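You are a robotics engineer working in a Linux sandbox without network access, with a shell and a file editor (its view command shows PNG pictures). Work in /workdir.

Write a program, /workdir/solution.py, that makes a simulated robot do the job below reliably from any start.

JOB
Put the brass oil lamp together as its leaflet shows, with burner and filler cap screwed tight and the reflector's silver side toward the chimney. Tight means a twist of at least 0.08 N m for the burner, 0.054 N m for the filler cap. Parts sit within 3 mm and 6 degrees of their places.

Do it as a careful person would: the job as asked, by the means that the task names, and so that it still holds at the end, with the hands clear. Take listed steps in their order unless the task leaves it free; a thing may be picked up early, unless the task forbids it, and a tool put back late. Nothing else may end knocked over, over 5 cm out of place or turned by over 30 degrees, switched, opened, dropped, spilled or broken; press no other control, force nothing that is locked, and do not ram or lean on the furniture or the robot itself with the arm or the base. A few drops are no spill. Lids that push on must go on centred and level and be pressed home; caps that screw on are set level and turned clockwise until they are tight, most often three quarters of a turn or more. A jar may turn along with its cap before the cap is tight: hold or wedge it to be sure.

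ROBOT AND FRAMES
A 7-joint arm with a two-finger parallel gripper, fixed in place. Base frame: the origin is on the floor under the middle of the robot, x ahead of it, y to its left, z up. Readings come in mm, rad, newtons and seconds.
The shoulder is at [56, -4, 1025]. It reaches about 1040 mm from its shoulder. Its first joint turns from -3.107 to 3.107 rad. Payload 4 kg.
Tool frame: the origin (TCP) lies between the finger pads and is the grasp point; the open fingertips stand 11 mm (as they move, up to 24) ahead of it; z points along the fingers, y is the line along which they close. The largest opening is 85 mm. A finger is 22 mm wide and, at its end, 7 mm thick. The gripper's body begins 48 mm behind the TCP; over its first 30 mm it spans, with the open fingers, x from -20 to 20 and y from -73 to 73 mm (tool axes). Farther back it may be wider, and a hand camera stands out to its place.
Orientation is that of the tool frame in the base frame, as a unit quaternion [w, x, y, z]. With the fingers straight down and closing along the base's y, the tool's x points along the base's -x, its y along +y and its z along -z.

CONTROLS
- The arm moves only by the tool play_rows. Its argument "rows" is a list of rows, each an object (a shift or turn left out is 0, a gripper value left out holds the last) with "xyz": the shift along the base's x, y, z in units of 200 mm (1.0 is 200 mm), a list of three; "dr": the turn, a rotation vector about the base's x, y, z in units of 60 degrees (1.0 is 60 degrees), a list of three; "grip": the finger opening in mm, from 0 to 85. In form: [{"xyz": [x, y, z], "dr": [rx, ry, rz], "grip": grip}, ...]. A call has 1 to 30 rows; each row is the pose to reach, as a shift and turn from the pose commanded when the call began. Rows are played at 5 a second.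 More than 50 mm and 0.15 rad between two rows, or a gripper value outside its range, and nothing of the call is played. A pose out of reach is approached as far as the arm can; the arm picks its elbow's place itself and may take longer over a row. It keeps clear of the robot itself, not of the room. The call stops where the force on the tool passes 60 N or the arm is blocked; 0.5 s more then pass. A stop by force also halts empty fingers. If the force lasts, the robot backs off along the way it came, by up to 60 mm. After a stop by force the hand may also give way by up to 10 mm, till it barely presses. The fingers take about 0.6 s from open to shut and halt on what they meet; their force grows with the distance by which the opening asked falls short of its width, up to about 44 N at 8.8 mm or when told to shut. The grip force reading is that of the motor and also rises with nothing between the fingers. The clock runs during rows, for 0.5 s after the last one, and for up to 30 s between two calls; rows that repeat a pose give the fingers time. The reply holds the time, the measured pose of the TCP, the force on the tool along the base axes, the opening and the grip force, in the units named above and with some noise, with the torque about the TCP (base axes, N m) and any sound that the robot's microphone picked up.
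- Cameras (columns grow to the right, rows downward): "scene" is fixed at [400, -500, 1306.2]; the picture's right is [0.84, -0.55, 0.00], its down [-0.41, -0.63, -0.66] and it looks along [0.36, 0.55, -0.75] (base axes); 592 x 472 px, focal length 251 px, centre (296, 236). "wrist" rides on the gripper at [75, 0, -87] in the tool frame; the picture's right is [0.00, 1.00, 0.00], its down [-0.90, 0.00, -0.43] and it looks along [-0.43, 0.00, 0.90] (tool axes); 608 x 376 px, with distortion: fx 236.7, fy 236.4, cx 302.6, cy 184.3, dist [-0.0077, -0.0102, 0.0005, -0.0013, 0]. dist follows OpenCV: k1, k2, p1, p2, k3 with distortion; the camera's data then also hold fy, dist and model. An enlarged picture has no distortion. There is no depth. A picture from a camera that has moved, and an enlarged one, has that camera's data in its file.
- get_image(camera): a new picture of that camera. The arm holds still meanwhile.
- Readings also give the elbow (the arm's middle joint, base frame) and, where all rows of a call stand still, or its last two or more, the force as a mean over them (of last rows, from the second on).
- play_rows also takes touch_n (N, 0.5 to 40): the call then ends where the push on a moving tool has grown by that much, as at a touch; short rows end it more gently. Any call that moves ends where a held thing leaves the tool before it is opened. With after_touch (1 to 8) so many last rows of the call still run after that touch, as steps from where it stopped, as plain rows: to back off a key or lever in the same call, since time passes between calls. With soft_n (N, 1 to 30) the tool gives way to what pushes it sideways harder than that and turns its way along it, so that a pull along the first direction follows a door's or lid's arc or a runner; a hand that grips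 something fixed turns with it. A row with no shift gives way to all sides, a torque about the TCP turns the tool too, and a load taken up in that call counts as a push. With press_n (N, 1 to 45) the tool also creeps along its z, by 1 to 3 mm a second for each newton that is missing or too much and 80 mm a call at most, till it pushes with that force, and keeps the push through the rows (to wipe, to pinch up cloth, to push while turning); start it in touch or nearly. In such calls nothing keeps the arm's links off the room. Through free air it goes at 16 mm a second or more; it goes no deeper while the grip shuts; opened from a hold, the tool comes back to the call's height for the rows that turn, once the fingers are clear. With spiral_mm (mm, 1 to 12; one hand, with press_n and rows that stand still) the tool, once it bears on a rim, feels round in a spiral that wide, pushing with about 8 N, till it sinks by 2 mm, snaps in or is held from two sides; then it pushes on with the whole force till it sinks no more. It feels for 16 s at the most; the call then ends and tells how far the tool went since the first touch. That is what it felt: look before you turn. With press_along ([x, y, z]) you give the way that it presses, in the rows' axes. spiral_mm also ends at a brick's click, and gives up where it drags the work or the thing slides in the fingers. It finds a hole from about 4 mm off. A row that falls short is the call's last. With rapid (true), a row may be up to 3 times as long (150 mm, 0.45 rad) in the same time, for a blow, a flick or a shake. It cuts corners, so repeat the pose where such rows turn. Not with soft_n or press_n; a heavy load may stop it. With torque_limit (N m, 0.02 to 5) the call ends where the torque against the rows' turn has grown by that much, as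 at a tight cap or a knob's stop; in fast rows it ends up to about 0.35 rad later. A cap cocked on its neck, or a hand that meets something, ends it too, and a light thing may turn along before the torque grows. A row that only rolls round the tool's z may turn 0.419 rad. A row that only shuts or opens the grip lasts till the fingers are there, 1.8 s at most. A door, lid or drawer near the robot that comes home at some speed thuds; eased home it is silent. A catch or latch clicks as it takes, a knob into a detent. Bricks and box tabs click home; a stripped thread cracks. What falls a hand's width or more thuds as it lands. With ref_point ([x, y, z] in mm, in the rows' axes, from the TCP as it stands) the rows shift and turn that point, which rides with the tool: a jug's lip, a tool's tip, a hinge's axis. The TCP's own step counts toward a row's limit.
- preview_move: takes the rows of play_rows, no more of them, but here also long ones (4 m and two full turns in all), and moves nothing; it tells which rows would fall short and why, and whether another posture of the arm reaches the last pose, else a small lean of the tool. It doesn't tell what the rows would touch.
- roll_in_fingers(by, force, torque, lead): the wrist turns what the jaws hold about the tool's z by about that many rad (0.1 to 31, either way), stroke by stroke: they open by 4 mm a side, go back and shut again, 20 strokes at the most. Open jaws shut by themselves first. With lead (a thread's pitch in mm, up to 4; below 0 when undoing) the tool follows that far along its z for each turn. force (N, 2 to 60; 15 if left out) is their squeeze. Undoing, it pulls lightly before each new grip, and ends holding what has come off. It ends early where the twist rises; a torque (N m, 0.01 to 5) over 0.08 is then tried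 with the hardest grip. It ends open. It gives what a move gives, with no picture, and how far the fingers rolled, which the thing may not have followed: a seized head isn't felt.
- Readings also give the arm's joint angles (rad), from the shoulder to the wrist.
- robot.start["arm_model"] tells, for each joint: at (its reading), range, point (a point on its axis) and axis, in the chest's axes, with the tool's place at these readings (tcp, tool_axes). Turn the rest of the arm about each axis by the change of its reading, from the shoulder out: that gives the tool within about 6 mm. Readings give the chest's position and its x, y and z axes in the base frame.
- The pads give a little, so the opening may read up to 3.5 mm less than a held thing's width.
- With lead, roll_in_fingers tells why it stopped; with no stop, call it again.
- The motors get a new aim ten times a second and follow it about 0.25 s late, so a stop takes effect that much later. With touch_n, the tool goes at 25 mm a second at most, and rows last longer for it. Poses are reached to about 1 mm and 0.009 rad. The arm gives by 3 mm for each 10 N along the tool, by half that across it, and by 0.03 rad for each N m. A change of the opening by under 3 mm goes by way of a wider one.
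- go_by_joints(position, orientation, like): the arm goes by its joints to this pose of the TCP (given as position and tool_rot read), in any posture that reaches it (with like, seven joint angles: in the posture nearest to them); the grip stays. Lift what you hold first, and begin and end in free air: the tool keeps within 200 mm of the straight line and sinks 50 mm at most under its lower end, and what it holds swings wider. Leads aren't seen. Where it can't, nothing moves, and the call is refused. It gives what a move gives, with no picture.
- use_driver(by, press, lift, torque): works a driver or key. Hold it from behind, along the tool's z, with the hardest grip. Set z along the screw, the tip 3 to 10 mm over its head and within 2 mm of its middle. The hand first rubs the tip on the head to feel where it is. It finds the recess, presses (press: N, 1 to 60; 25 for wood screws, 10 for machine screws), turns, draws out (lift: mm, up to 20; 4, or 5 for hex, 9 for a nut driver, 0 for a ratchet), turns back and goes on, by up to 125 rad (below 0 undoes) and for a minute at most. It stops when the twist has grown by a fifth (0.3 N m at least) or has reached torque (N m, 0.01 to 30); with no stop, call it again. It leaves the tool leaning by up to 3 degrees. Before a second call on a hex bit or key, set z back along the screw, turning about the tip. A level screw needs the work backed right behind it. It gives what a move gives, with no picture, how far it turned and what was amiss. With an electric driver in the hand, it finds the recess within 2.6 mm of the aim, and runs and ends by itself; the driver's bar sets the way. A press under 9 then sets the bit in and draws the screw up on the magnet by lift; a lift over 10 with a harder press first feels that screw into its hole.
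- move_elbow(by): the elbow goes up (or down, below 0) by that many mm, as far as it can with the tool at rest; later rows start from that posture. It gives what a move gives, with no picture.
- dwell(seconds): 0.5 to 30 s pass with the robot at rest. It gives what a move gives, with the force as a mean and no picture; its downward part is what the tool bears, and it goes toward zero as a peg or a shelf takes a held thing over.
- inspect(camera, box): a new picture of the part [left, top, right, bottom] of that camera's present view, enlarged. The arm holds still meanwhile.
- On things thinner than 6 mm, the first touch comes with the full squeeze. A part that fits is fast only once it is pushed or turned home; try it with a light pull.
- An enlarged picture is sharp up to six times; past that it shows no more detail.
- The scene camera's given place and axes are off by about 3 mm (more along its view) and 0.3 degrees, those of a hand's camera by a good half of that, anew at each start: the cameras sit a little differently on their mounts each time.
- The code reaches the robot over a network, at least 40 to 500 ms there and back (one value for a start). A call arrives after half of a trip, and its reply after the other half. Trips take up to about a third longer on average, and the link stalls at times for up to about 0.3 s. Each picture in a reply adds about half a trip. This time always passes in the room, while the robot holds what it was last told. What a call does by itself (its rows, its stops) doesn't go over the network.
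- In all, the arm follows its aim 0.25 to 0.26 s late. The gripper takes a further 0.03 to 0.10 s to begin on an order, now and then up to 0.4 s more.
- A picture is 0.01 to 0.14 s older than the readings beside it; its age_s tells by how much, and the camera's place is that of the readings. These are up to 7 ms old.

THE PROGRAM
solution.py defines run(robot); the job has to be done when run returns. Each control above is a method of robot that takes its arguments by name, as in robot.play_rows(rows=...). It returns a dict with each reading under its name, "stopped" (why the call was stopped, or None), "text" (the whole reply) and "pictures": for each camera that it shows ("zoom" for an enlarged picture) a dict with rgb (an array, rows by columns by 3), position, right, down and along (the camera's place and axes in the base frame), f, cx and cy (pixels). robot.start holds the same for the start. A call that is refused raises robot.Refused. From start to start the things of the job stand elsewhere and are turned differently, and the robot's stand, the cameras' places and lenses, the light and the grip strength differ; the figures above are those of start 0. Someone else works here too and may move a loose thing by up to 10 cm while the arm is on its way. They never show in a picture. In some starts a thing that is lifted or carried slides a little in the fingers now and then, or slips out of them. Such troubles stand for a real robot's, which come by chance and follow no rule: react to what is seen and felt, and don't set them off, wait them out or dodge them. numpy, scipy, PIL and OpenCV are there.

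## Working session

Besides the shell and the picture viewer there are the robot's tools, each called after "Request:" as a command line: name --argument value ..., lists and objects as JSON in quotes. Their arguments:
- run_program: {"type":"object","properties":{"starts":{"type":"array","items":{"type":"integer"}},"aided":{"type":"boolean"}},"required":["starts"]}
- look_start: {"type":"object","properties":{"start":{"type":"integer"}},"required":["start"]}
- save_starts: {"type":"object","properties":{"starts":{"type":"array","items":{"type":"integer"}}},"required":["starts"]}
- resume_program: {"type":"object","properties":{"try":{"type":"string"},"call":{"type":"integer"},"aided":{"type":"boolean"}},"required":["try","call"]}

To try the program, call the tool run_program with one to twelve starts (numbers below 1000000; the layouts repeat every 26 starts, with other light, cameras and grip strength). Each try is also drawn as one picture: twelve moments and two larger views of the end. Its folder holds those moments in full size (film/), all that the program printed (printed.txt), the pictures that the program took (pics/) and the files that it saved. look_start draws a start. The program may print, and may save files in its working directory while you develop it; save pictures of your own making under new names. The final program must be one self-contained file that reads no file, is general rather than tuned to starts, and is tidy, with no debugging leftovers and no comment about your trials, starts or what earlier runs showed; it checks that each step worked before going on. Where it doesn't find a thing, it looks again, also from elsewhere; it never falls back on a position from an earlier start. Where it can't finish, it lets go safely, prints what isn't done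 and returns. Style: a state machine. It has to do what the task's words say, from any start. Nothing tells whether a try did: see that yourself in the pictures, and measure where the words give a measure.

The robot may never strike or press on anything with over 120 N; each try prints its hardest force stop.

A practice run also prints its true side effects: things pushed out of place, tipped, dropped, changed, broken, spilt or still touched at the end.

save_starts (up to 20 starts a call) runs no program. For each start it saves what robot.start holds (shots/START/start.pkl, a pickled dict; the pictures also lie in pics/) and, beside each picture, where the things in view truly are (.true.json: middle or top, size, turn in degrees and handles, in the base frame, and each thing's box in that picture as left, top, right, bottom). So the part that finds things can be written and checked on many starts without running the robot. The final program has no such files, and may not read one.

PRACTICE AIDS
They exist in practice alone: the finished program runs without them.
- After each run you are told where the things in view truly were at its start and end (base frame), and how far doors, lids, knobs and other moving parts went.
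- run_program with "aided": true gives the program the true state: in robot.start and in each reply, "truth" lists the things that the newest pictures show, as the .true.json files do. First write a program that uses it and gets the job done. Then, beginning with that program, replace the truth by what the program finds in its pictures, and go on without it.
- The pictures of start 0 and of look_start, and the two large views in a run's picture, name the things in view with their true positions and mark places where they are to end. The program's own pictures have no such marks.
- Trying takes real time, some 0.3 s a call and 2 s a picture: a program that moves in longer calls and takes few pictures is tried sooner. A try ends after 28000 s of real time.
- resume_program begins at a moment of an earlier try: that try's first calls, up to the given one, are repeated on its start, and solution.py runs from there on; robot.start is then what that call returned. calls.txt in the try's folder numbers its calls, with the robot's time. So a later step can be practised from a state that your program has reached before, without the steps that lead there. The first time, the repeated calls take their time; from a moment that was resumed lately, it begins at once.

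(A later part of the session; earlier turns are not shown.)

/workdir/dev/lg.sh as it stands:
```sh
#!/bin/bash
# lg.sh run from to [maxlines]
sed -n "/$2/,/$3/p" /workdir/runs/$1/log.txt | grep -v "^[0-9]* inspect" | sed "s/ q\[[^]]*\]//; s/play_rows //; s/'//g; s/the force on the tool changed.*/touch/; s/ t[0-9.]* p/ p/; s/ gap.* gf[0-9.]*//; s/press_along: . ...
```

Request:
run_program --starts '[16,17,18,19,20,21,22,23,24,25,7,2]' --aided true

```text
start 16: the program ran to its end; ended at 735 s after 342 calls; force stops 0; side effects: none; picture: runs/027_start16/film.png
truly, at the start (base frame, mm): lamp base middle [683.0, 105.0, 777.0], turned -175.0 degrees; round wick middle [511.0, 179.0, 767.0], turned -87.0 degrees; flame dome middle [535.0, 77.0, 757.0], turned 74.0 degrees; round reflector middle [562.0, 181.0, 803.0], turned -87.0 degrees; glass chimney middle [447.0, -196.0, 822.0], turned 115.0 degrees; filler cap middle [521.0, -359.0, 747.0], turned -87.0 degrees; burner middle [418.0, -65.0, 762.0], turned -48.0 degrees; painted rose tin middle [640.0, -345.0, 751.0], turned 0.0 degrees; brown mailer left inner wall middle [530.0, -444.0, 741.0], turned to -0.0 degrees (shut 90.0, open 0.0); lamp parts block middle [506.0, 179.0, 751.0], turned -87.0 degrees; brown mailer left wall top middle [530.0, -470.0, 741.0], turned to -0.0 degrees (shut 90.0, open 0.0)
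truly, at the end (base frame, mm): lamp base middle [684.0, 106.0, 777.0], turned -175.0 degrees; round wick middle [685.0, 106.0, 832.0], turned 95.0 degrees; flame dome middle [684.0, 105.0, 844.0], turned 64.0 degrees; round reflector middle [688.0, 65.0, 855.0], turned -175.0 degrees; glass chimney middle [683.0, 105.0, 910.0], turned 164.0 degrees; filler cap middle [723.0, 121.0, 803.0], turned 69.0 degrees; burner middle [684.0, 106.0, 820.0], turned -47.0 degrees; oil lamp leaflet middle [889.0, 22.0, 873.0], turned -91.0 degrees; lamp parts block middle [505.0, 178.0, 751.0], turned -87.0 degrees; blender jug middle [860.0, 485.0, 1153.0], turned 90.0 degrees; blender middle [860.0, 460.0, 975.0], turned 90.0 degrees; blender lid middle [860.0, 460.0, 1262.0], turned 90.0 degrees
truly, parts that move: brown mailer left inner wall turns from 90 (shut) to 0 (open) degrees: -0 at the start, -0 to -0 on the way, -0 at the end; brown mailer left wall top turns from 90 (shut) to 0 (open) degrees: -0 at the start, -0 to -0 on the way, -0 at the end; brown mailer left back ear turns from 90 (shut) to 0 (open) degrees: 0 at the start, 0 to 0 on the way, 0 at the end; brown mailer left outer wall turns from 90 (shut) to 0 (open) degrees: -0 at the start, -0 to -0 on the way, -0 at the end; brown mailer left lid wing turns from 90 (shut) to 0 (open) degrees: 0 at the start, 0 to 0 on the way, 0 at the end; brown mailer left front ear turns from 90 (shut) to 0 (open) degrees: -0 at the start, -0 to -0 on the way, -0 at the end; brown mailer front wall turns from 90 (shut) to 0 (open) degrees: 0 at the start, 0 to 0 on the way, 0 at the end; brown mailer back wall turns from 90 (shut) to 0 (open) degrees: -0 at the start, -0 to -0 on the way, -0 at the end
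TROUBLE PICK the cap moved as the hand came down -> LOCATE
TROUBLE LOCATE the cap is not where it was -> SURVEY
The lamp is assembled.
real 1200 s, cpu 114 calls 342

start 17: the program ran to its end; ended at 703 s after 308 calls; force stops 0; side effects: none; picture: runs/027_start17/film.png
truly, at the start (base frame, mm): lamp base middle [695.0, -83.0, 777.0], turned 180.0 degrees; round wick middle [629.0, 80.0, 767.0], turned -94.0 degrees; flame dome middle [463.0, -119.0, 757.0], turned -1.0 degrees; round reflector middle [679.0, 77.0, 803.0], turned -94.0 degrees; glass chimney middle [672.0, -258.0, 822.0], turned 9.0 degrees; filler cap middle [478.0, -251.0, 747.0], turned 152.0 degrees; burner middle [477.0, 11.0, 762.0], turned 63.0 degrees; lamp parts block middle [624.0, 81.0, 751.0], turned -94.0 degrees
truly, at the end (base frame, mm): lamp base middle [696.0, -83.0, 777.0], turned 179.0 degrees; round wick middle [696.0, -83.0, 832.0], turned 100.0 degrees; flame dome middle [696.0, -82.0, 844.0], turned 13.0 degrees; round reflector middle [695.0, -124.0, 855.0], turned 179.0 degrees; glass chimney middle [695.0, -83.0, 910.0], turned 22.0 degrees; filler cap middle [736.0, -72.0, 803.0], turned -30.0 degrees; burner middle [696.0, -83.0, 820.0], turned -73.0 degrees; oil lamp leaflet middle [894.0, -55.0, 873.0], turned -96.0 degrees; lamp parts block middle [622.0, 81.0, 751.0], turned -94.0 degrees
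truly, parts that move: brown mailer left inner wall turns from 90 (shut) to 0 (open) degrees: -0 at the start, -0 to -0 on the way, -0 at the end; brown mailer left wall top turns from 90 (shut) to 0 (open) degrees: -0 at the start, -0 to -0 on the way, -0 at the end; brown mailer left outer wall turns from 90 (shut) to 0 (open) degrees: -0 at the start, -0 to -0 on the way, -0 at the end; brown mailer left back ear turns from 90 (shut) to 0 (open) degrees: 0 at the start, 0 to 0 on the way, 0 at the end; brown mailer left front ear turns from 90 (shut) to 0 (open) degrees: -0 at the start, -0 to -0 on the way, -0 at the end; brown mailer left lid wing turns from 90 (shut) to 0 (open) degrees: 0 at the start, 0 to 0 on the way, 0 at the end; brown mailer front wall turns from 90 (shut) to 0 (open) degrees: 0 at the start, 0 to 0 on the way, 0 at the end
The lamp is assembled.
real 1192 s, cpu 95 calls 308

start 18: the program ran to its end; ended at 636 s after 272 calls; force stops 0; side effects: none; picture: runs/027_start18/film.png
truly, at the start (base frame, mm): lamp base middle [674.0, -108.0, 777.0], turned 49.0 degrees; round wick middle [623.0, 79.0, 767.0], turned -85.0 degrees; flame dome middle [720.0, -293.0, 757.0], turned -122.0 degrees; round reflector middle [673.0, 84.0, 803.0], turned -85.0 degrees; glass chimney middle [501.0, -439.0, 822.0], turned 150.0 degrees; filler cap middle [591.0, -313.0, 747.0], turned 105.0 degrees; burner middle [744.0, 58.0, 762.0], turned -75.0 degrees; lamp parts block middle [618.0, 79.0, 751.0], turned -85.0 degrees; oil lamp leaflet middle [935.0, -168.0, 873.0], turned -83.0 degrees
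truly, at the end (base frame, mm): lamp base middle [675.0, -108.0, 777.0], turned 49.0 degrees; round wick middle [676.0, -108.0, 832.0], turned 99.0 degrees; flame dome middle [676.0, -107.0, 844.0], turned -103.0 degrees; round reflector middle [644.0, -81.0, 855.0], turned 49.0 degrees; glass chimney middle [675.0, -108.0, 910.0], turned -177.0 degrees; filler cap middle [658.0, -146.0, 803.0], turned -116.0 degrees; burner middle [675.0, -108.0, 820.0], turned -161.0 degrees; oil lamp leaflet middle [935.0, -168.0, 873.0], turned -83.0 degrees; lamp parts block middle [615.0, 78.0, 751.0], turned -85.0 degrees
truly, parts that move: brown mailer left inner wall turns from 90 (shut) to 0 (open) degrees: -0 at the start, -0 to -0 on the way, -0 at the end; brown mailer left wall top turns from 90 (shut) to 0 (open) degrees: -0 at the start, -0 to -0 on the way, -0 at the end; brown mailer left outer wall turns from 90 (shut) to 0 (open) degrees: -0 at the start, -0 to -0 on the way, -0 at the end; brown mailer left back ear turns from 90 (shut) to 0 (open) degrees: 0 at the start, 0 to 0 on the way, 0 at the end; brown mailer left front ear turns from 90 (shut) to 0 (open) degrees: -0 at the start, -0 to -0 on the way, -0 at the end; brown mailer left lid wing turns from 90 (shut) to 0 (open) degrees: 0 at the start, 0 to 0 on the way, 0 at the end; blender speed dial turns from 0 (shut) to 120 (open) degrees: 0 at the start, 0 to 0 on the way, 0 at the end; brown mailer front wall turns from 90 (shut) to 0 (open) degrees: 0 at the start, 0 to 0 on the way, 0 at the end
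The lamp is assembled.
real 1064 s, cpu 95 calls 272

start 19: the program ran to its end; ended at 711 s after 312 calls; force stops 0; side effects: none; picture: runs/027_start19/film.png
truly, at the start (base frame, mm): lamp base middle [517.0, -134.0, 777.0], turned 178.0 degrees; round wick middle [538.0, 72.0, 767.0], turned -97.0 degrees; flame dome middle [541.0, -24.0, 757.0], turned 143.0 degrees; round reflector middle [588.0, 66.0, 803.0], turned -97.0 degrees; glass chimney middle [647.0, -201.0, 822.0], turned -68.0 degrees; filler cap middle [512.0, -387.0, 747.0], turned 93.0 degrees; burner middle [686.0, -79.0, 762.0], turned -149.0 degrees; lamp parts block middle [533.0, 72.0, 751.0], turned -97.0 degrees
truly, at the end (base frame, mm): lamp base middle [518.0, -134.0, 777.0], turned 178.0 degrees; round wick middle [519.0, -134.0, 832.0], turned 82.0 degrees; flame dome middle [518.0, -134.0, 844.0], turned -160.0 degrees; round reflector middle [517.0, -175.0, 855.0], turned 178.0 degrees; glass chimney middle [519.0, -133.0, 910.0], turned -70.0 degrees; filler cap middle [559.0, -123.0, 803.0], turned -68.0 degrees; burner middle [518.0, -134.0, 820.0], turned 86.0 degrees; lamp parts block middle [531.0, 73.0, 751.0], turned -97.0 degrees
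truly, parts that move: blender speed dial turns from 0 (shut) to 120 (open) degrees: 0 at the start, 0 to 0 on the way, 0 at the end; brown mailer left inner wall turns from 90 (shut) to 0 (open) degrees: -0 at the start, -0 to -0 on the way, -0 at the end; brown mailer left wall top turns from 90 (shut) to 0 (open) degrees: -0 at the start, -0 to -0 on the way, -0 at the end; brown mailer left lid wing turns from 90 (shut) to 0 (open) degrees: 0 at the start, 0 to 0 on the way, 0 at the end
SLID reflector [ 1. -0.  6.]
The lamp is assembled.
real 1213 s, cpu 98 calls 312

start 20: the program ran to its end; ended at 692 s after 321 calls; force stops 0; side effects: none; picture: runs/027_start20/film.png
truly, at the start (base frame, mm): lamp base middle [658.0, -99.0, 777.0], turned -130.0 degrees; round wick middle [591.0, 84.0, 767.0], turned -68.0 degrees; flame dome middle [702.0, -241.0, 757.0], turned -128.0 degrees; round reflector middle [638.0, 103.0, 803.0], turned -68.0 degrees; glass chimney middle [507.0, -280.0, 822.0], turned -179.0 degrees; filler cap middle [691.0, -334.0, 747.0], turned -103.0 degrees; burner middle [499.0, 116.0, 762.0], turned 22.0 degrees; lamp parts block middle [587.0, 83.0, 751.0], turned -68.0 degrees
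truly, at the end (base frame, mm): lamp base middle [659.0, -98.0, 777.0], turned -129.0 degrees; round wick middle [658.0, -99.0, 832.0], turned 73.0 degrees; flame dome middle [659.0, -99.0, 844.0], turned -111.0 degrees; round reflector middle [691.0, -124.0, 855.0], turned -129.0 degrees; glass chimney middle [658.0, -97.0, 910.0], turned -128.0 degrees; filler cap middle [675.0, -60.0, 803.0], turned 72.0 degrees; burner middle [659.0, -98.0, 820.0], turned -3.0 degrees; oil lamp leaflet middle [921.0, -143.0, 873.0], turned -88.0 degrees; lamp parts block middle [584.0, 82.0, 751.0], turned -68.0 degrees
truly, parts that move: brown mailer left inner wall turns from 90 (shut) to 0 (open) degrees: -0 at the start, -0 to -0 on the way, -0 at the end; brown mailer left wall top turns from 90 (shut) to 0 (open) degrees: -0 at the start, -0 to -0 on the way, -0 at the end; brown mailer left outer wall turns from 90 (shut) to 0 (open) degrees: -0 at the start, -0 to -0 on the way, -0 at the end; brown mailer left back ear turns from 90 (shut) to 0 (open) degrees: 0 at the start, 0 to 0 on the way, 0 at the end; brown mailer left front ear turns from 90 (shut) to 0 (open) degrees: -0 at the start, -0 to -0 on the way, -0 at the end; brown mailer left lid wing turns from 90 (shut) to 0 (open) degrees: 0 at the start, 0 to 0 on the way, 0 at the end; brown mailer back wall turns from 90 (shut) to 0 (open) degrees: -0 at the start, -0 to -0 on the way, -0 at the end; brown mailer lid turns from 90 (shut) to 0 (open) degrees: -0 at the start, -0 to -0 on the way, -0 at the end
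RECOVER reflector the reflector did not go in
The lamp is assembled.
real 1235 s, cpu 95 calls 321

start 21: the program ran to its end; ended at 789 s after 327 calls; force stops 0; side effects: none; picture: runs/027_start21/film.png
truly, at the start (base frame, mm): lamp base middle [640.0, -193.0, 777.0], turned -4.0 degrees; round wick middle [584.0, -44.0, 767.0], turned -104.0 degrees; flame dome middle [499.0, -370.0, 757.0], turned 136.0 degrees; round reflector middle [633.0, -56.0, 803.0], turned -104.0 degrees; glass chimney middle [517.0, -282.0, 822.0], turned -54.0 degrees; filler cap middle [710.0, -30.0, 747.0], turned -75.0 degrees; burner middle [484.0, -153.0, 762.0], turned -2.0 degrees; lamp parts block middle [580.0, -42.0, 751.0], turned -104.0 degrees
truly, at the end (base frame, mm): lamp base middle [642.0, -193.0, 777.0], turned -4.0 degrees; round wick middle [642.0, -193.0, 832.0], turned 86.0 degrees; flame dome middle [642.0, -192.0, 844.0], turned 176.0 degrees; round reflector middle [645.0, -152.0, 855.0], turned -4.0 degrees; glass chimney middle [641.0, -193.0, 910.0], turned -43.0 degrees; filler cap middle [601.0, -202.0, 803.0], turned -49.0 degrees; burner middle [642.0, -193.0, 820.0], turned 144.0 degrees; oil lamp leaflet middle [888.0, -185.0, 873.0], turned -77.0 degrees; lamp parts block middle [577.0, -42.0, 751.0], turned -104.0 degrees
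truly, parts that move: brown mailer left inner wall turns from 90 (shut) to 0 (open) degrees: -0 at the start, -0 to -0 on the way, -0 at the end; brown mailer left wall top turns from 90 (shut) to 0 (open) degrees: -0 at the start, -0 to -0 on the way, -0 at the end; brown mailer left outer wall turns from 90 (shut) to 0 (open) degrees: -0 at the start, -0 to -0 on the way, -0 at the end; brown mailer left front ear turns from 90 (shut) to 0 (open) degrees: -0 at the start, -0 to -0 on the way, -0 at the end; brown mailer left back ear turns from 90 (shut) to 0 (open) degrees: 0 at the start, 0 to 0 on the way, 0 at the end; brown mailer left lid wing turns from 90 (shut) to 0 (open) degrees: 0 at the start, 0 to 0 on the way, 0 at the end; brown mailer front wall turns from 90 (shut) to 0 (open) degrees: 0 at the start, 0 to 0 on the way, 0 at the end
RECOVER burner the way was not free (stopped in row 4: 
The lamp is assembled.
real 1359 s, cpu 141 calls 327

start 22: the program ran to its end; ended at 687 s after 327 calls; force stops 0; side effects: none; picture: runs/027_start22/film.png
truly, at the start (base frame, mm): lamp base middle [616.0, -192.0, 777.0], turned 157.0 degrees; round wick middle [630.0, 25.0, 767.0], turned -59.0 degrees; flame dome middle [685.0, -319.0, 757.0], turned -12.0 degrees; round reflector middle [673.0, 51.0, 803.0], turned -59.0 degrees; glass chimney middle [565.0, -394.0, 822.0], turned -55.0 degrees; filler cap middle [481.0, -393.0, 747.0], turned -13.0 degrees; burner middle [461.0, -99.0, 762.0], turned -47.0 degrees; lamp parts block middle [626.0, 22.0, 751.0], turned -59.0 degrees
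truly, at the end (base frame, mm): lamp base middle [617.0, -192.0, 777.0], turned 156.0 degrees; round wick middle [617.0, -192.0, 832.0], turned 54.0 degrees; flame dome middle [617.0, -191.0, 844.0], turned -8.0 degrees; round reflector middle [600.0, -229.0, 855.0], turned 156.0 degrees; glass chimney middle [617.0, -191.0, 910.0], turned -52.0 degrees; filler cap middle [658.0, -197.0, 803.0], turned -113.0 degrees; burner middle [617.0, -192.0, 820.0], turned -71.0 degrees; lamp parts block middle [623.0, 21.0, 751.0], turned -59.0 degrees; oil lamp leaflet middle [928.0, -148.0, 873.0], turned -82.0 degrees; painted rose tin middle [690.0, -445.0, 751.0], turned 0.0 degrees
truly, parts that move: brown mailer left inner wall turns from 90 (shut) to 0 (open) degrees: -0 at the start, -0 to -0 on the way, -0 at the end; brown mailer left wall top turns from 90 (shut) to 0 (open) degrees: -0 at the start, -0 to -0 on the way, -0 at the end; brown mailer left outer wall turns from 90 (shut) to 0 (open) degrees: -0 at the start, -0 to -0 on the way, -0 at the end; brown mailer left back ear turns from 90 (shut) to 0 (open) degrees: 0 at the start, 0 to 0 on the way, 0 at the end; brown mailer left lid wing turns from 90 (shut) to 0 (open) degrees: 0 at the start, 0 to 0 on the way, 0 at the end; brown mailer lid turns from 90 (shut) to 0 (open) degrees: -0 at the start, -0 to -0 on the way, -0 at the end; brown mailer tuck flap turns from 90 (shut) to 0 (open) degrees: -0 at the start, -0 to -0 on the way, -0 at the end
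The lamp is assembled.
real 1176 s, cpu 94 calls 327

start 23: the program ran to its end; ended at 718 s after 280 calls; force stops 0; side effects: none; picture: runs/027_start23/film.png
truly, at the start (base frame, mm): lamp base middle [588.0, -58.0, 777.0], turned 10.0 degrees; round wick middle [615.0, 104.0, 767.0], turned -67.0 degrees; flame dome middle [428.0, -249.0, 757.0], turned -13.0 degrees; round reflector middle [661.0, 124.0, 803.0], turned -67.0 degrees; glass chimney middle [445.0, -27.0, 822.0], turned -61.0 degrees; filler cap middle [686.0, -164.0, 747.0], turned -43.0 degrees; burner middle [469.0, -144.0, 762.0], turned -162.0 degrees; lamp parts block middle [610.0, 102.0, 751.0], turned -67.0 degrees
truly, at the end (base frame, mm): lamp base middle [589.0, -57.0, 777.0], turned 9.0 degrees; round wick middle [588.0, -57.0, 832.0], turned 63.0 degrees; flame dome middle [589.0, -57.0, 844.0], turned 11.0 degrees; round reflector middle [582.0, -14.0, 855.0], turned 9.0 degrees; glass chimney middle [589.0, -58.0, 910.0], turned -67.0 degrees; filler cap middle [551.0, -76.0, 803.0], turned 41.0 degrees; burner middle [589.0, -57.0, 820.0], turned 88.0 degrees; lamp parts block middle [608.0, 101.0, 751.0], turned -66.0 degrees; oil lamp leaflet middle [891.0, -75.0, 873.0], turned -89.0 degrees
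truly, parts that move: brown mailer left inner wall turns from 90 (shut) to 0 (open) degrees: -0 at the start, -0 to -0 on the way, -0 at the end; brown mailer left wall top turns from 90 (shut) to 0 (open) degrees: -0 at the start, -0 to -0 on the way, -0 at the end; brown mailer left back ear turns from 90 (shut) to 0 (open) degrees: 0 at the start, 0 to 0 on the way, 0 at the end; brown mailer left outer wall turns from 90 (shut) to 0 (open) degrees: -0 at the start, -0 to -0 on the way, -0 at the end; brown mailer left lid wing turns from 90 (shut) to 0 (open) degrees: 0 at the start, 0 to 0 on the way, 0 at the end; brown mailer left front ear turns from 90 (shut) to 0 (open) degrees: -0 at the start, -0 to -0 on the way, -0 at the end; brown mailer front wall turns from 90 (shut) to 0 (open) degrees: 0 at the start, 0 to 0 on the way, 0 at the end
The lamp is assembled.
real 1152 s, cpu 94 calls 280

start 24: the program ran to its end; ended at 707 s after 311 calls; force stops 0; side effects: none; picture: runs/027_start24/film.png
truly, at the start (base frame, mm): lamp base middle [642.0, -140.0, 777.0], turned 99.0 degrees; round wick middle [571.0, 102.0, 767.0], turned -88.0 degrees; flame dome middle [637.0, -30.0, 757.0], turned -150.0 degrees; round reflector middle [622.0, 104.0, 803.0], turned -88.0 degrees; glass chimney middle [502.0, -368.0, 822.0], turned 150.0 degrees; filler cap middle [599.0, -298.0, 747.0], turned 70.0 degrees; burner middle [482.0, -228.0, 762.0], turned -154.0 degrees; lamp parts block middle [566.0, 101.0, 751.0], turned -88.0 degrees
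truly, at the end (base frame, mm): lamp base middle [643.0, -140.0, 777.0], turned 98.0 degrees; round wick middle [643.0, -140.0, 832.0], turned 100.0 degrees; flame dome middle [643.0, -139.0, 844.0], turned -98.0 degrees; round reflector middle [602.0, -146.0, 855.0], turned 98.0 degrees; glass chimney middle [642.0, -139.0, 910.0], turned -172.0 degrees; filler cap middle [660.0, -178.0, 803.0], turned -147.0 degrees; burner middle [643.0, -140.0, 820.0], turned 142.0 degrees; oil lamp leaflet middle [892.0, -106.0, 873.0], turned -87.0 degrees; lamp parts block middle [565.0, 101.0, 751.0], turned -87.0 degrees; painted rose tin middle [690.0, -395.0, 751.0], turned 0.0 degrees
truly, parts that move: brown mailer left inner wall turns from 90 (shut) to 0 (open) degrees: -0 at the start, -0 to -0 on the way, -0 at the end; brown mailer left wall top turns from 90 (shut) to 0 (open) degrees: -0 at the start, -0 to -0 on the way, -0 at the end; brown mailer left outer wall turns from 90 (shut) to 0 (open) degrees: -0 at the start, -0 to -0 on the way, -0 at the end; brown mailer left front ear turns from 90 (shut) to 0 (open) degrees: -0 at the start, -0 to -0 on the way, -0 at the end; brown mailer left back ear turns from 90 (shut) to 0 (open) degrees: 0 at the start, 0 to 0 on the way, 0 at the end; brown mailer left lid wing turns from 90 (shut) to 0 (open) degrees: 0 at the start, 0 to 0 on the way, 0 at the end; brown mailer back wall turns from 90 (shut) to 0 (open) degrees: -0 at the start, -0 to -0 on the way, -0 at the end; brown mailer front wall turns from 90 (shut) to 0 (open) degrees: 0 at the start, 0 to 0 on the way, 0 at the end
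TROUBLE LOCATE the burner is not where it was -> SURVEY
The lamp is assembled.
real 1184 s, cpu 117 calls 311

start 25: the program ran to its end; ended at 684 s after 306 calls; force stops 0; side effects: none; picture: runs/027_start25/film.png
truly, at the start (base frame, mm): lamp base middle [563.0, -122.0, 777.0], turned -25.0 degrees; round wick middle [604.0, 52.0, 767.0], turned -80.0 degrees; flame dome middle [715.0, -167.0, 757.0], turned -40.0 degrees; round reflector middle [653.0, 61.0, 803.0], turned -80.0 degrees; glass chimney middle [614.0, -393.0, 822.0], turned 43.0 degrees; filler cap middle [755.0, -243.0, 747.0], turned 52.0 degrees; burner middle [743.0, 34.0, 762.0], turned -108.0 degrees; lamp parts block middle [599.0, 51.0, 751.0], turned -80.0 degrees
truly, at the end (base frame, mm): lamp base middle [563.0, -122.0, 777.0], turned -25.0 degrees; round wick middle [563.0, -121.0, 832.0], turned 60.0 degrees; flame dome middle [563.0, -121.0, 844.0], turned -36.0 degrees; round reflector middle [581.0, -85.0, 855.0], turned -25.0 degrees; glass chimney middle [564.0, -122.0, 910.0], turned 62.0 degrees; filler cap middle [522.0, -115.0, 803.0], turned 57.0 degrees; burner middle [563.0, -122.0, 820.0], turned -148.0 degrees; lamp parts block middle [597.0, 51.0, 751.0], turned -80.0 degrees
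truly, parts that move: brown mailer left inner wall turns from 90 (shut) to 0 (open) degrees: -0 at the start, -0 to -0 on the way, -0 at the end; brown mailer left wall top turns from 90 (shut) to 0 (open) degrees: -0 at the start, -0 to -0 on the way, -0 at the end; brown mailer left back ear turns from 90 (shut) to 0 (open) degrees: 0 at the start, 0 to 0 on the way, 0 at the end; brown mailer left outer wall turns from 90 (shut) to 0 (open) degrees: -0 at the start, -0 to -0 on the way, -0 at the end; brown mailer left lid wing turns from 90 (shut) to 0 (open) degrees: 0 at the start, 0 to 0 on the way, 0 at the end; brown mailer left front ear turns from 90 (shut) to 0 (open) degrees: -0 at the start, -0 to -0 on the way, -0 at the end; brown mailer front wall turns from 90 (shut) to 0 (open) degrees: 0 at the start, 0 to 0 on the way, 0 at the end
The lamp is assembled.
real 1181 s, cpu 96 calls 306

start 7: the program ran to its end; ended at 728 s after 333 calls; force stops 0; side effects: none; picture: runs/027_start7/film.png
truly, at the start (base frame, mm): lamp base middle [643.0, -183.0, 777.0], turned -149.0 degrees; round wick middle [618.0, 106.0, 767.0], turned -106.0 degrees; flame dome middle [609.0, -29.0, 757.0], turned 100.0 degrees; round reflector middle [667.0, 92.0, 803.0], turned -106.0 degrees; glass chimney middle [447.0, -66.0, 822.0], turned 82.0 degrees; filler cap middle [523.0, -64.0, 747.0], turned 11.0 degrees; burner middle [537.0, 51.0, 760.0], turned -79.0 degrees; lamp parts block middle [613.0, 107.0, 751.0], turned -106.0 degrees
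truly, at the end (base frame, mm): lamp base middle [644.0, -182.0, 777.0], turned -154.0 degrees; round wick middle [644.0, -182.0, 832.0], turned 83.0 degrees; flame dome middle [644.0, -183.0, 844.0], turned 82.0 degrees; round reflector middle [663.0, -219.0, 855.0], turned -154.0 degrees; glass chimney middle [645.0, -183.0, 910.0], turned 93.0 degrees; filler cap middle [675.0, -154.0, 803.0], turned 52.0 degrees; burner middle [644.0, -182.0, 820.0], turned -78.0 degrees; oil lamp leaflet middle [900.0, -31.0, 873.0], turned -92.0 degrees; painted rose tin middle [640.0, -395.0, 751.0], turned 0.0 degrees
truly, parts that move: brown mailer left inner wall turns from 90 (shut) to 0 (open) degrees: -0 at the start, -0 to -0 on the way, -0 at the end; brown mailer left wall top turns from 90 (shut) to 0 (open) degrees: -0 at the start, -0 to -0 on the way, -0 at the end; brown mailer left back ear turns from 90 (shut) to 0 (open) degrees: 0 at the start, 0 to 0 on the way, 0 at the end; brown mailer left outer wall turns from 90 (shut) to 0 (open) degrees: -0 at the start, -0 to -0 on the way, -0 at the end; brown mailer left lid wing turns from 90 (shut) to 0 (open) degrees: 0 at the start, 0 to 0 on the way, 0 at the end; brown mailer left front ear turns from 90 (shut) to 0 (open) degrees: -0 at the start, -0 to -0 on the way, -0 at the end
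SLID reflector [-2. -0.  4.]
RECOVER reflector the reflector did not go in
The lamp is assembled.
real 1226 s, cpu 110 calls 333

start 2: the program ran to its end; ended at 676 s after 312 calls; force stops 0; side effects: none; picture: runs/027_start2/film.png
truly, at the start (base frame, mm): lamp base middle [674.0, -223.0, 777.0], turned -130.0 degrees; round wick middle [652.0, 57.0, 767.0], turned -93.0 degrees; flame dome middle [633.0, -93.0, 757.0], turned -78.0 degrees; round reflector middle [703.0, 54.0, 803.0], turned -93.0 degrees; glass chimney middle [524.0, -257.0, 822.0], turned 111.0 degrees; filler cap middle [492.0, -45.0, 747.0], turned 110.0 degrees; burner middle [542.0, -65.0, 762.0], turned 146.0 degrees; lamp parts block middle [647.0, 57.0, 751.0], turned -93.0 degrees
truly, at the end (base frame, mm): lamp base middle [660.0, -219.0, 777.0], turned -131.0 degrees; round wick middle [661.0, -219.0, 832.0], turned 76.0 degrees; flame dome middle [660.0, -219.0, 844.0], turned -88.0 degrees; round reflector middle [691.0, -246.0, 855.0], turned -131.0 degrees; glass chimney middle [659.0, -219.0, 910.0], turned 159.0 degrees; filler cap middle [677.0, -181.0, 803.0], turned 73.0 degrees; burner middle [660.0, -219.0, 820.0], turned 75.0 degrees; painted rose tin middle [690.0, -395.0, 751.0], turned 0.0 degrees; oil lamp leaflet middle [903.0, -63.0, 873.0], turned -81.0 degrees; lamp parts block middle [646.0, 57.0, 751.0], turned -93.0 degrees
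truly, parts that move: brown mailer left inner wall turns from 90 (shut) to 0 (open) degrees: -0 at the start, -0 to -0 on the way, -0 at the end; brown mailer left wall top turns from 90 (shut) to 0 (open) degrees: -0 at the start, -0 to -0 on the way, -0 at the end; brown mailer left outer wall turns from 90 (shut) to 0 (open) degrees: -0 at the start, -0 to -0 on the way, -0 at the end; brown mailer left back ear turns from 90 (shut) to 0 (open) degrees: 0 at the start, 0 to 0 on the way, 0 at the end; brown mailer left front ear turns from 90 (shut) to 0 (open) degrees: -0 at the start, -0 to -0 on the way, -0 at the end; brown mailer left lid wing turns from 90 (shut) to 0 (open) degrees: 0 at the start, 0 to 0 on the way, 0 at the end; brown mailer front wall turns from 90 (shut) to 0 (open) degrees: 0 at the start, 0 to 0 on the way, 0 at the end
DRAWN [ 660. -219.  740.]
SLID reflector [-1. -1.  6.]
The lamp is assembled.
real 1171 s, cpu 93 calls 312
```

```bash
cd /workdir; grep -h "^## held" runs/027_start*/log.txt | sed 's/## held //' | sort | awk '{print}' | cut -c1-120
```

```text
burner 0.59 [0.8, 0.34] d [-0.4 -0.  -0. ] tilt 0.6 vs truth [-0.4  0.1 -0.6]
burner 0.70 [0.71, 0.71] d [-0.9  0.3  1.1] tilt 0.1 vs truth [-0.7  0.7 -0.5]
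burner 0.72 [0.79, 0.59] d [-0.2  0.3 -0. ] tilt 0.5 vs truth [ 0.1 -1.   0.1]
burner 0.72 [0.8, 0.56] d [ 0.  -0.  -0.3] tilt 0.4 vs truth [-0.3 -0.1 -0.1]
burner 0.73 [0.77, 0.63] d [ 0.1  0.1 -0.2] tilt 0.1 vs truth [-0.2 -0.4  0.3]
burner 0.73 [0.78, 0.62] d [ 0.2  0.1 -0.7] tilt 0.2 vs truth [ 0.  -0.7  0.8]
burner 0.74 [0.79, 0.59] d [-0.   0.1  0. ] tilt 0.1 vs truth [-0.5 -0.3 -0.3]
burner 0.75 [0.8, 0.67] d [ 0.2  0.3 -0.6] tilt 0.2 vs truth [ 0.5 -0.2  0.6]
burner 0.76 [0.75, 0.71] d [-0.2  0.   1.2] tilt 0.5 vs truth [ 0.2 -0.3 -1.3]
burner 0.76 [0.78, 0.66] d [-0.2  0.1 -0. ] tilt 0.1 vs truth [-0.2 -1.   1. ]
burner 0.79 [0.77, 0.72] d [-0.2  0.1 -0. ] tilt 0.3 vs truth [0.  0.2 0.1]
burner 0.80 [0.79, 0.72] d [-0.7  0.2  0. ] tilt 0.3 vs truth [0.7 0.2 0.3]
cap 0.39 [0.7, 0.03] d [0.  0.1 0. ] tilt 0.0 vs truth [ 0.2 -1.2 -0.9]
cap 0.44 [0.64, 0.15] d [-0.1  0.2 -0. ] tilt 0.0 vs truth [0.4 0.3 0.4]
cap 0.56 [0.56, 0.59] d [0.1 0.1 1.1] tilt 0.0 vs truth [-0.1 -0.3  1.3]
cap 0.61 [0.69, 0.4] d [-0.4  0.1  0.5] tilt 0.0 vs truth [ 0.2  0.  -0.1]
cap 0.63 [0.59, 0.64] d [ 0.   0.4 -0. ] tilt 0.0 vs truth [-0.1 -0.4 -0.4]
cap 0.63 [0.66, 0.5] d [-0.1  0.   0. ] tilt 0.0 vs truth [-0.  -0.1 -0.5]
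cap 0.65 [0.59, 0.67] d [-0.2  0.3 -0. ] tilt 0.0 vs truth [-0.  -0.4  0.5]
cap 0.65 [0.65, 0.0] d [ 1.2 -0.  -0. ] tilt 0.0 vs truth [-0.7  0.7  1.9]
cap 0.68 [0.68, 0.6] d [-0.   0.4  0. ] tilt 0.0 vs truth [ 1.1 -0.  -0.3]
cap 0.71 [0.69, 0.71] d [-0.2  0.1 -0. ] tilt 0.0 vs truth [-0.8  0.3  0. ]
cap 0.71 [0.69, 0.75] d [-0.1  0.1 -0.4] tilt 0.0 vs truth [ 0.3 -0.4  0. ]
cap 0.73 [0.66, 0.7] d [ 0.  0. -0.] tilt 0.0 vs truth [ 0.5 -0.2  0.5]
chimney 0.62 [0.71, 0.51] d [-2.7 -0.3 -0.6] tilt 1.3 vs truth [-0.9 -0.4  0.8]
chimney 0.63 [0.58, 0.61] d [ 0.9 -0.7 -0. ] tilt 0.5 vs truth [ 1.3 -0.1 -0.7]
chimney 0.64 [0.72, 0.47] d [ 1.4 -0.3 -0. ] tilt 0.5 vs truth [ 0.2 -0.5 -0.1]
chimney 0.65 [0.62, 0.59] d [ 0.2 -0.3 -0. ] tilt 0.2 vs truth [ 0.1 -0.1 -0.1]
chimney 0.65 [0.68, 0.53] d [ 1.4  0.1 -0. ] tilt 0.5 vs truth [ 0.2 -0.4 -0.4]
chimney 0.66 [0.71, 0.59] d [-3.  -0.3 -0.3] tilt 1.2 vs truth [-1.9 -0.6 -0.5]
chimney 0.67 [0.64, 0.62] d [ 2.3  0.2 -0. ] tilt 0.8 vs truth [-0.1  0.4 -0.2]
chimney 0.67 [0.68, 0.57] d [-0.3 -1.3 -0. ] tilt 0.7 vs truth [ 0.2 -0.4 -0.9]
chimney 0.69 [0.68, 0.62] d [-0.3  0.1 -0. ] tilt 0.5 vs truth [-0.4 -0.4 -0.4]
chimney 0.70 [0.73, 0.62] d [-0.3  0.1  0.7] tilt 0.1 vs truth [-1.3  0.1 -0.7]
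chimney 0.71 [0.69, 0.64] d [ 1.4 -0.6  0. ] tilt 0.6 vs truth [ 0.4 -0.6 -0.6]
chimney 0.74 [0.62, 0.75] d [ 0.  -0.5 -0. ] tilt 0.3 vs truth [0.7 0.4 0.2]
dome 0.68 [0.67, 0.63] d [ 0.8  0.1 -0. ] tilt 0.0 vs truth [0.1 0.1 0.3]
dome 0.68 [0.68, 0.58] d [2. 0. 0.] tilt 0.0 vs truth [ 0.1 -0.3 -0.5]
dome 0.69 [0.67, 0.66] d [ 1.3  0.2 -0. ] tilt 0.0 vs truth [-0.2 -0.2 -0.4]
dome 0.69 [0.69, 0.61] d [ 0.9  0.1 -0. ] tilt 0.0 vs truth [0.1 0.3 0.4]
dome 0.70 [0.7, 0.6] d [ 1.5  0.  -0. ] tilt 0.0 vs truth [ 0.3  0.2 -0.6]
dome 0.71 [0.65, 0.8] d [2.6 0.1 0. ] tilt 0.0 vs truth [-0.3  0.1 -0.3]
dome 0.71 [0.67, 0.73] d [-0.1  0.1 -0. ] tilt 0.0 vs truth [-0.3  0.   0.3]
dome 0.71 [0.69, 0.66] d [0.4 0.2 0. ] tilt 0.0 vs truth [ 0.2 -0.1 -0.6]
dome 0.71 [0.69, 0.73] d [ 0.  -0.1  0. ] tilt 0.0 vs truth [-0.9  0.5 -0. ]
dome 0.74 [0.72, 0.69] d [0.1 0.3 0. ] tilt 0.0 vs truth [-0.  -0.3 -0.2]
dome 0.75 [0.74, 0.7] d [0.4 0.1 0.1] tilt 0.0 vs truth [-0.2 -0.   0.3]
dome 0.76 [0.72, 0.76] d [ 0.2  0.3 -0. ] tilt 0.0 vs truth [-0.4  0.3 -0.4]
reflector 0.72 [0.79, 0.58] d [-0.8 -1.   5.6] tilt 0.8 vs truth [ 0.7  0.2 -0.1]
reflector 0.73 [0.7, 0.72] d [ 0.8 -0.4  6.1] tilt 0.3 vs truth [-0.2  0.5 -1.5]
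reflector 0.75 [0.75, 0.71] d [-0.2 -0.1  0. ] tilt 0.1 vs truth [ 0.  -0.1 -1.2]
reflector 0.75 [0.79, 0.6] d [-0.3  0.4  0. ] tilt 0.2 vs truth [-0.1  0.4  0.2]
reflector 0.76 [0.77, 0.7] d [-2.4 -0.4  3.9] tilt 0.8 vs truth [-0.6 -0.6  1.9]
reflector 0.76 [0.8, 0.67] d [-0.9 -0.1  0. ] tilt 0.5 vs truth [ 0.1 -0.6 -0.3]
reflector 0.77 [0.76, 0.7] d [-0.4  0.2 -0. ] tilt 0.1 vs truth [-0.  -0.8  0.1]
reflector 0.77 [0.77, 0.69] d [-0.3  0.1 -0. ] tilt 0.7 vs truth [-1.2 -0.3  0.2]
reflector 0.77 [0.78, 0.73] d [ 0.4 -0.2  0.5] tilt 0.4 vs truth [-0.5 -0.9  1.8]
reflector 0.78 [0.78, 0.73] d [ 0.3 -0.2 -1.5] tilt 0.4 vs truth [0.3 0.4 1. ]
reflector 0.78 [0.79, 0.67] d [0.9 0.5 0. ] tilt 0.3 vs truth [ 0.2 -0.   0.1]
reflector 0.78 [0.8, 0.68] d [-1.2 -0.1  0. ] tilt 0.3 vs truth [-0.8  0.4  0.4]
reflector 0.81 [0.8, 0.73] d [-0.3 -0.2  0. ] tilt 0.2 vs truth [-0.1 -0.2 -0.1]
reflector 0.82 [0.78, 0.75] d [0.6 0.7 0. ] tilt 0.6 vs truth [-0.4  0.6  2.2]
reflector 0.83 [0.79, 0.77] d [ 1.9  0.  -0. ] tilt 1.0 vs truth [-0.1  0.4  2.8]
wick 0.67 [0.63, 0.64] d [0.2 0.1 0. ] tilt 0.1 vs truth [-0.7 -0.5 -0.2]
wick 0.67 [0.63, 0.67] d [-0.2 -0.1  0. ] tilt 0.4 vs truth [ 0.4 -0.2 -0.3]
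wick 0.68 [0.63, 0.7] d [ 0.   0.2 -0. ] tilt 0.2 vs truth [-0.1  0.3  0.9]
wick 0.69 [0.6, 0.69] d [-0.2 -0.1 -0. ] tilt 0.2 vs truth [-0.5 -0.4  0. ]
wick 0.71 [0.66, 0.74] d [-0.1  0.3  0. ] tilt 0.5 vs truth [-0.2 -0.2  0.4]
wick 0.72 [0.64, 0.85] d [-0.  0. -0.] tilt 0.2 vs truth [-0.3  0.3 -0.3]
wick 0.73 [0.64, 0.78] d [-0.3  0.5 -0. ] tilt 0.3 vs truth [-0.1 -0.6 -0.3]
wick 0.74 [0.65, 0.75] d [ 0.4 -0.4 -0. ] tilt 1.1 vs truth [-0.6 -0.2 -0.3]
wick 0.74 [0.65, 0.83] d [-0.3  0.3  0. ] tilt 0.4 vs truth [-0.1  0.  -0.6]
wick 0.74 [0.66, 0.78] d [ 0.3  0.1 -0. ] tilt 0.6 vs truth [ 0.6 -0.3  1.1]
wick 0.74 [0.71, 0.85] d [0.4 0.  1.4] tilt 0.1 vs truth [ 0.1 -0.2  0.9]
wick 0.75 [0.64, 0.86] d [-0.   0.2  0. ] tilt 0.2 vs truth [-0.1  0.7 -0.6]
```

```bash
cd /workdir && python dev/slides.py runs/027_start*; dev/lg.sh 027_start21 "STATE LOCATE burner" "STATE SCREW burner" 70
```

```text
   first 027_start16 burner 20.1
   first 027_start17 burner 18.5
   first 027_start18 burner 19.2
   first 027_start19 burner 20.3
027_start19 reflector 252 CARRY +5mm tilt 0.0 t 4.7-8.6 rise 152-153 move [-124.8, -240.0, 0.6] 
   first 027_start2 burner 19.0
027_start2 reflector 263 CARRY +6mm tilt 1.0 t 4.3-8.7 rise 150-152 move [-46.9, -343.4, 1.7] 
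   first 027_start20 burner 19.5
   first 027_start22 burner 18.6
   first 027_start23 burner 19.2
   first 027_start25 cap 21.9
   first 027_start25 burner 19.1
027_start7 reflector 265 CARRY +6mm tilt 1.0 t 1.5-4.2 rise 28-152 move [0.0, 0.0, 124.4] 
## STATE LOCATE burner @108
109 {n: 2, g: 72.0, d: [0.0, 0.0, 0.0]} p[600.2, -202.0, 861.5] F[-0.1, 0.5, -0.6] Tz-0.01 
110 {n: 7, g: 72.0, d: [0.0, 0.0, 93.5]} p[600.6, -201.0, 953.6] F[0.3, 0.1, -0.1] Tz-0.02 
111 {n: 16, g: 72.0, d: [-117.4, 47.3, 1.4]} p[482.0, -154.8, 956.6] F[-0.3, -0.2, -0.2] Tz-0.03 
112 {n: 7, g: 72.0, d: [1.2, 1.1, -108.0]} p[483.6, -154.6, 849.3] F[-0.4, 0.8, 0.8] Tz-0.02 
## check burner True 0.83 [ 483.6 -153.1  740. ] d [0.5 0.6 0. ] yaw -0.0 tilt 0.0 vs truth [-0.4 -0.1  0.5]
## grasp [345.   0.]
## STATE PICK burner @113
114 {touch_n: 5, n: 12, g: 72.0, d: [0.0, 1.5, -40.7]} p[484.7, -151.0, 806.8] F[-0.8, 0.6, -0.4] Tz0.0 
      truth burner [492.0, -205.0, 762.0] y-2.0 t0
115 {touch_n: 5, n: 8, g: 72.0, d: [-1.1, -2.1, -24.7]} p[483.5, -151.1, 798.9] F[0.8, 0.7, 0.9] Tz-0.01 ["stopped in row 4: touch
## RECOVER burner the way was not free (stopped in row 4: 
## STATE RECOVER burner @115
116 {n: 2, g: 72.0, d: [0.0, 0.0, 0.0]} p[483.4, -151.2, 798.9] F[0.0, -0.1, 0.7] Tz-0.01 
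117 {n: 5, g: 72.0, d: [0.0, 0.0, 25.0]} p[483.8, -152.0, 823.9] F[0.6, 0.3, 0.1] Tz-0.01 
## STATE SURVEY burner @117
118 {n: 2, g: 85.0, d: [0.0, 0.0, 0.0]} p[483.8, -152.0, 823.7] F[0.7, -0.5, 0.1] Tz-0.02 
119 {n: 13, g: 85.0, d: [0.0, 0.0, 292.9]} p[482.1, -152.8, 1118.8] F[-0.4, -0.1, -0.1] Tz-0.03 
120 {n: 14, g: 85.0, d: [118.0, -197.2, -2.2]} p[602.4, -349.3, 1113.6] F[-0.3, 0.2, 0.4] Tz-0.03 
121 go_by_joints {position: [600.0728199522392, -350.0, 1116.553024730162], orientation: [np.float64(1.4491318391935026e-17), np.float64(0.9914448613738104), np.float64(-
122 {n: 2, g: 85.0, d: [-0.4, 0.1, 0.4]} p[599.8, -349.1, 1116.9] F[0.0, 0.4, -0.4] Tz0.02 
124 {n: 9, g: 85.0, d: [0.3, 169.1, -0.3]} p[600.7, -181.2, 1118.2] F[0.4, 0.6, 0.1] Tz-0.01 
126 {n: 2, g: 85.0, d: [0.0, 0.0, -1.6]} p[600.8, -181.4, 1115.8] F[-0.7, 0.3, -1.7] Tz0.01 
127 {n: 9, g: 85.0, d: [-0.7, 171.4, 0.8]} p[598.6, -9.6, 1117.1] F[-0.3, -0.4, -0.9] Tz-0.01 
129 {n: 10, g: 85.0, d: [1.5, 169.6, -0.5]} p[601.1, 160.2, 1114.6] F[-0.2, -0.1, -0.4] Tz-0.03 
131 {n: 2, g: 85.0, d: [0.0, 0.0, 18.4]} p[600.6, 159.9, 1133.6] F[0.1, 0.5, 0.5] Tz0.0 
132 {n: 9, g: 85.0, d: [-115.6, 0.1, -0.6]} p[484.2, 160.4, 1133.1] F[0.2, 0.0, 0.5] Tz0.0 
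134 {n: 10, g: 85.0, d: [0.8, -170.4, -0.1]} p[486.0, -10.9, 1133.0] F[-0.6, 0.2, -0.3] Tz0.01 
136 {n: 10, g: 85.0, d: [-1.0, -169.1, 0.0]} p[485.1, -178.5, 1131.9] F[-0.6, 0.7, -0.4] Tz-0.03 
138 {n: 2, g: 85.0, d: [0.0, 0.0, 1.1]} p[484.9, -178.6, 1133.2] F[-0.9, 1.0, 0.3] Tz0.05 
139 {n: 9, g: 85.0, d: [0.1, -171.4, -0.2]} p[485.1, -349.7, 1134.6] F[0.2, 0.8, -0.3] Tz-0.02 
## find base True 0.78 [ 640.8 -193.2  740. ] yaw -4 tilt 0 vs truth [-0.2 -0.2  0. ]
## find block True 0.83 [579.7 -42.5 740. ] yaw 76 tilt 0 vs truth [-0.3 -0.5  0. ]
## find reflector True 0.79 [637.2 -57.2 745. ] yaw -105 tilt 1 vs truth [ 0.7 -0.3  0.5]
## find burner True 0.90 [ 491.7 -205.8  740. ] yaw -0 tilt 0 vs truth [-0.3 -0.8  0.5]
## find wick True 0.76 [584.1 -43.9 744. ] yaw -104 tilt 0 vs truth [0.1 0.1 0.5]
## find chimney True 0.77 [ 517.2 -282.6  740. ] yaw -0 tilt 0 vs truth [ 0.2 -0.6  0.5]
## find dome True 0.51 [ 499.4 -370.2  740. ] yaw -0 tilt 0 vs truth [ 0.4 -0.2  0. ]
## cpu 27
## STATE NEXT burner @140
## STATE LOCATE burner @140
141 {n: 2, g: 72.0, d: [0.0, 0.0, 0.0]} p[485.1, -349.4, 1134.8] F[-0.4, -0.1, 0.5] Tz0.01 
142 {n: 8, g: 72.0, d: [0.0, 0.0, -134.8]} p[485.8, -350.6, 999.5] F[0.3, 0.8, 0.6] Tz-0.01 
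143 {n: 15, g: 72.0, d: [5.9, 144.8, 0.5]} p[491.3, -205.8, 1000.1] F[0.5, 0.6, -0.1] Tz-0.02 
144 {n: 9, g: 72.0, d: [0.4, 0.0, -151.5]} p[490.5, -204.8, 848.8] F[0.8, 0.2, 0.4] Tz-0.04 
## check burner True 0.84 [ 491.9 -205.3  740. ] d [0.2 0.4 0. ] yaw -0.0 tilt 0.0 vs truth [-0.1 -0.3  0.5]
## grasp [75.  0.]
## STATE PICK burner @145
146 {touch_n: 5, n: 12, g: 72.0, d: [1.4, -0.5, -40.2]} p[492.8, -206.2, 808.1] F[0.4, 0.0, -0.4] Tz-0.01 
147 {touch_n: 5, n: 8, g: 72.0, d: [-0.9, 0.9, -26.0]} p[492.2, -205.4, 782.2] F[0.3, -0.5, -0.5] Tz-0.03 
## check burner True 0.81 [ 491.9 -205.6  740. ] d [-0.  -0.2  0. ] yaw -0.0 tilt 0.0 vs truth [-0.1 -0.6  0.5]
149 {n: 2, g: 0.0, d: [0.0, 0.0, 0.0]} p[492.3, -205.4, 782.6] F[-0.4, 0.8, 2.4] Tz0.0 
150 {n: 5, g: 0.0, d: [0.0, 0.0, 28.0]} p[491.5, -205.5, 810.6] F[0.2, 0.2, -0.7] Tz-0.02 
      truth burner [492.0, -205.0, 791.0] y-2.0 t0
## STATE CARRY burner @150
151 {n: 8, g: 0.0, d: [0.0, 0.0, 73.5]} p[492.5, -205.3, 883.1] F[0.0, 0.1, -1.5] Tz0.01 
      truth burner [493.0, -205.0, 863.0] y-2.0 t1
152 {n: 8, g: 0.0, d: [65.5, 55.4, 1.0]} p[556.5, -149.2, 884.3] F[0.3, -0.2, -0.9] Tz0.02 
      truth burner [557.0, -149.0, 864.0] y-12.0 t1
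153 {n: 8, g: 0.0, d: [59.9, -64.8, -0.2]} p[617.0, -214.7, 883.5] F[0.2, -0.6, -0.1] Tz0.05 
      truth burner [617.0, -215.0, 863.0] y-35.0 t0
## check base True 0.76 [ 640.6 -192.8  740. ] d [-0.2  0.3  0. ] yaw -4.3 tilt 0.0 vs truth [-0.4  0.2  0. ]
## held burner 0.59 [0.8, 0.34] d [-0.4 -0.  -0. ] tilt 0.6 vs truth [-0.4  0.1 -0.6]
## STATE INSERT burner @156
157 {touch_n: 5, n: 12, g: 0.0, d: [23.9, 21.8, -29.4]} p[640.8, -193.2, 854.8] F[-0.2, 0.4, -0.1] Tz0.01 
      truth burner [641.0, -193.0, 835.0] y-36.0 t1
158 {n: 2, g: 0.0, d: [0.1, 0.3, -0.7]} p[640.6, -192.8, 854.4] F[-1.0, -0.2, -1.5] Tz0.02 
159 {touch_n: 3, n: 12, g: 0.0, d: [-0.0, -0.0, -19.8]} p[640.9, -193.2, 846.2] F[0.1, 0.3, -0.5] Tz-0.01 ["stopped in row 7: touch
      truth burner [641.0, -193.0, 826.0] y-36.0 t1
160 {press_n: 3, n: 17, g: 0.0, d: [0.0, 0.0, 0.0]} p[641.2, -193.2, 843.3] F[0.6, -0.9, 3.2] Tz0.0 
```

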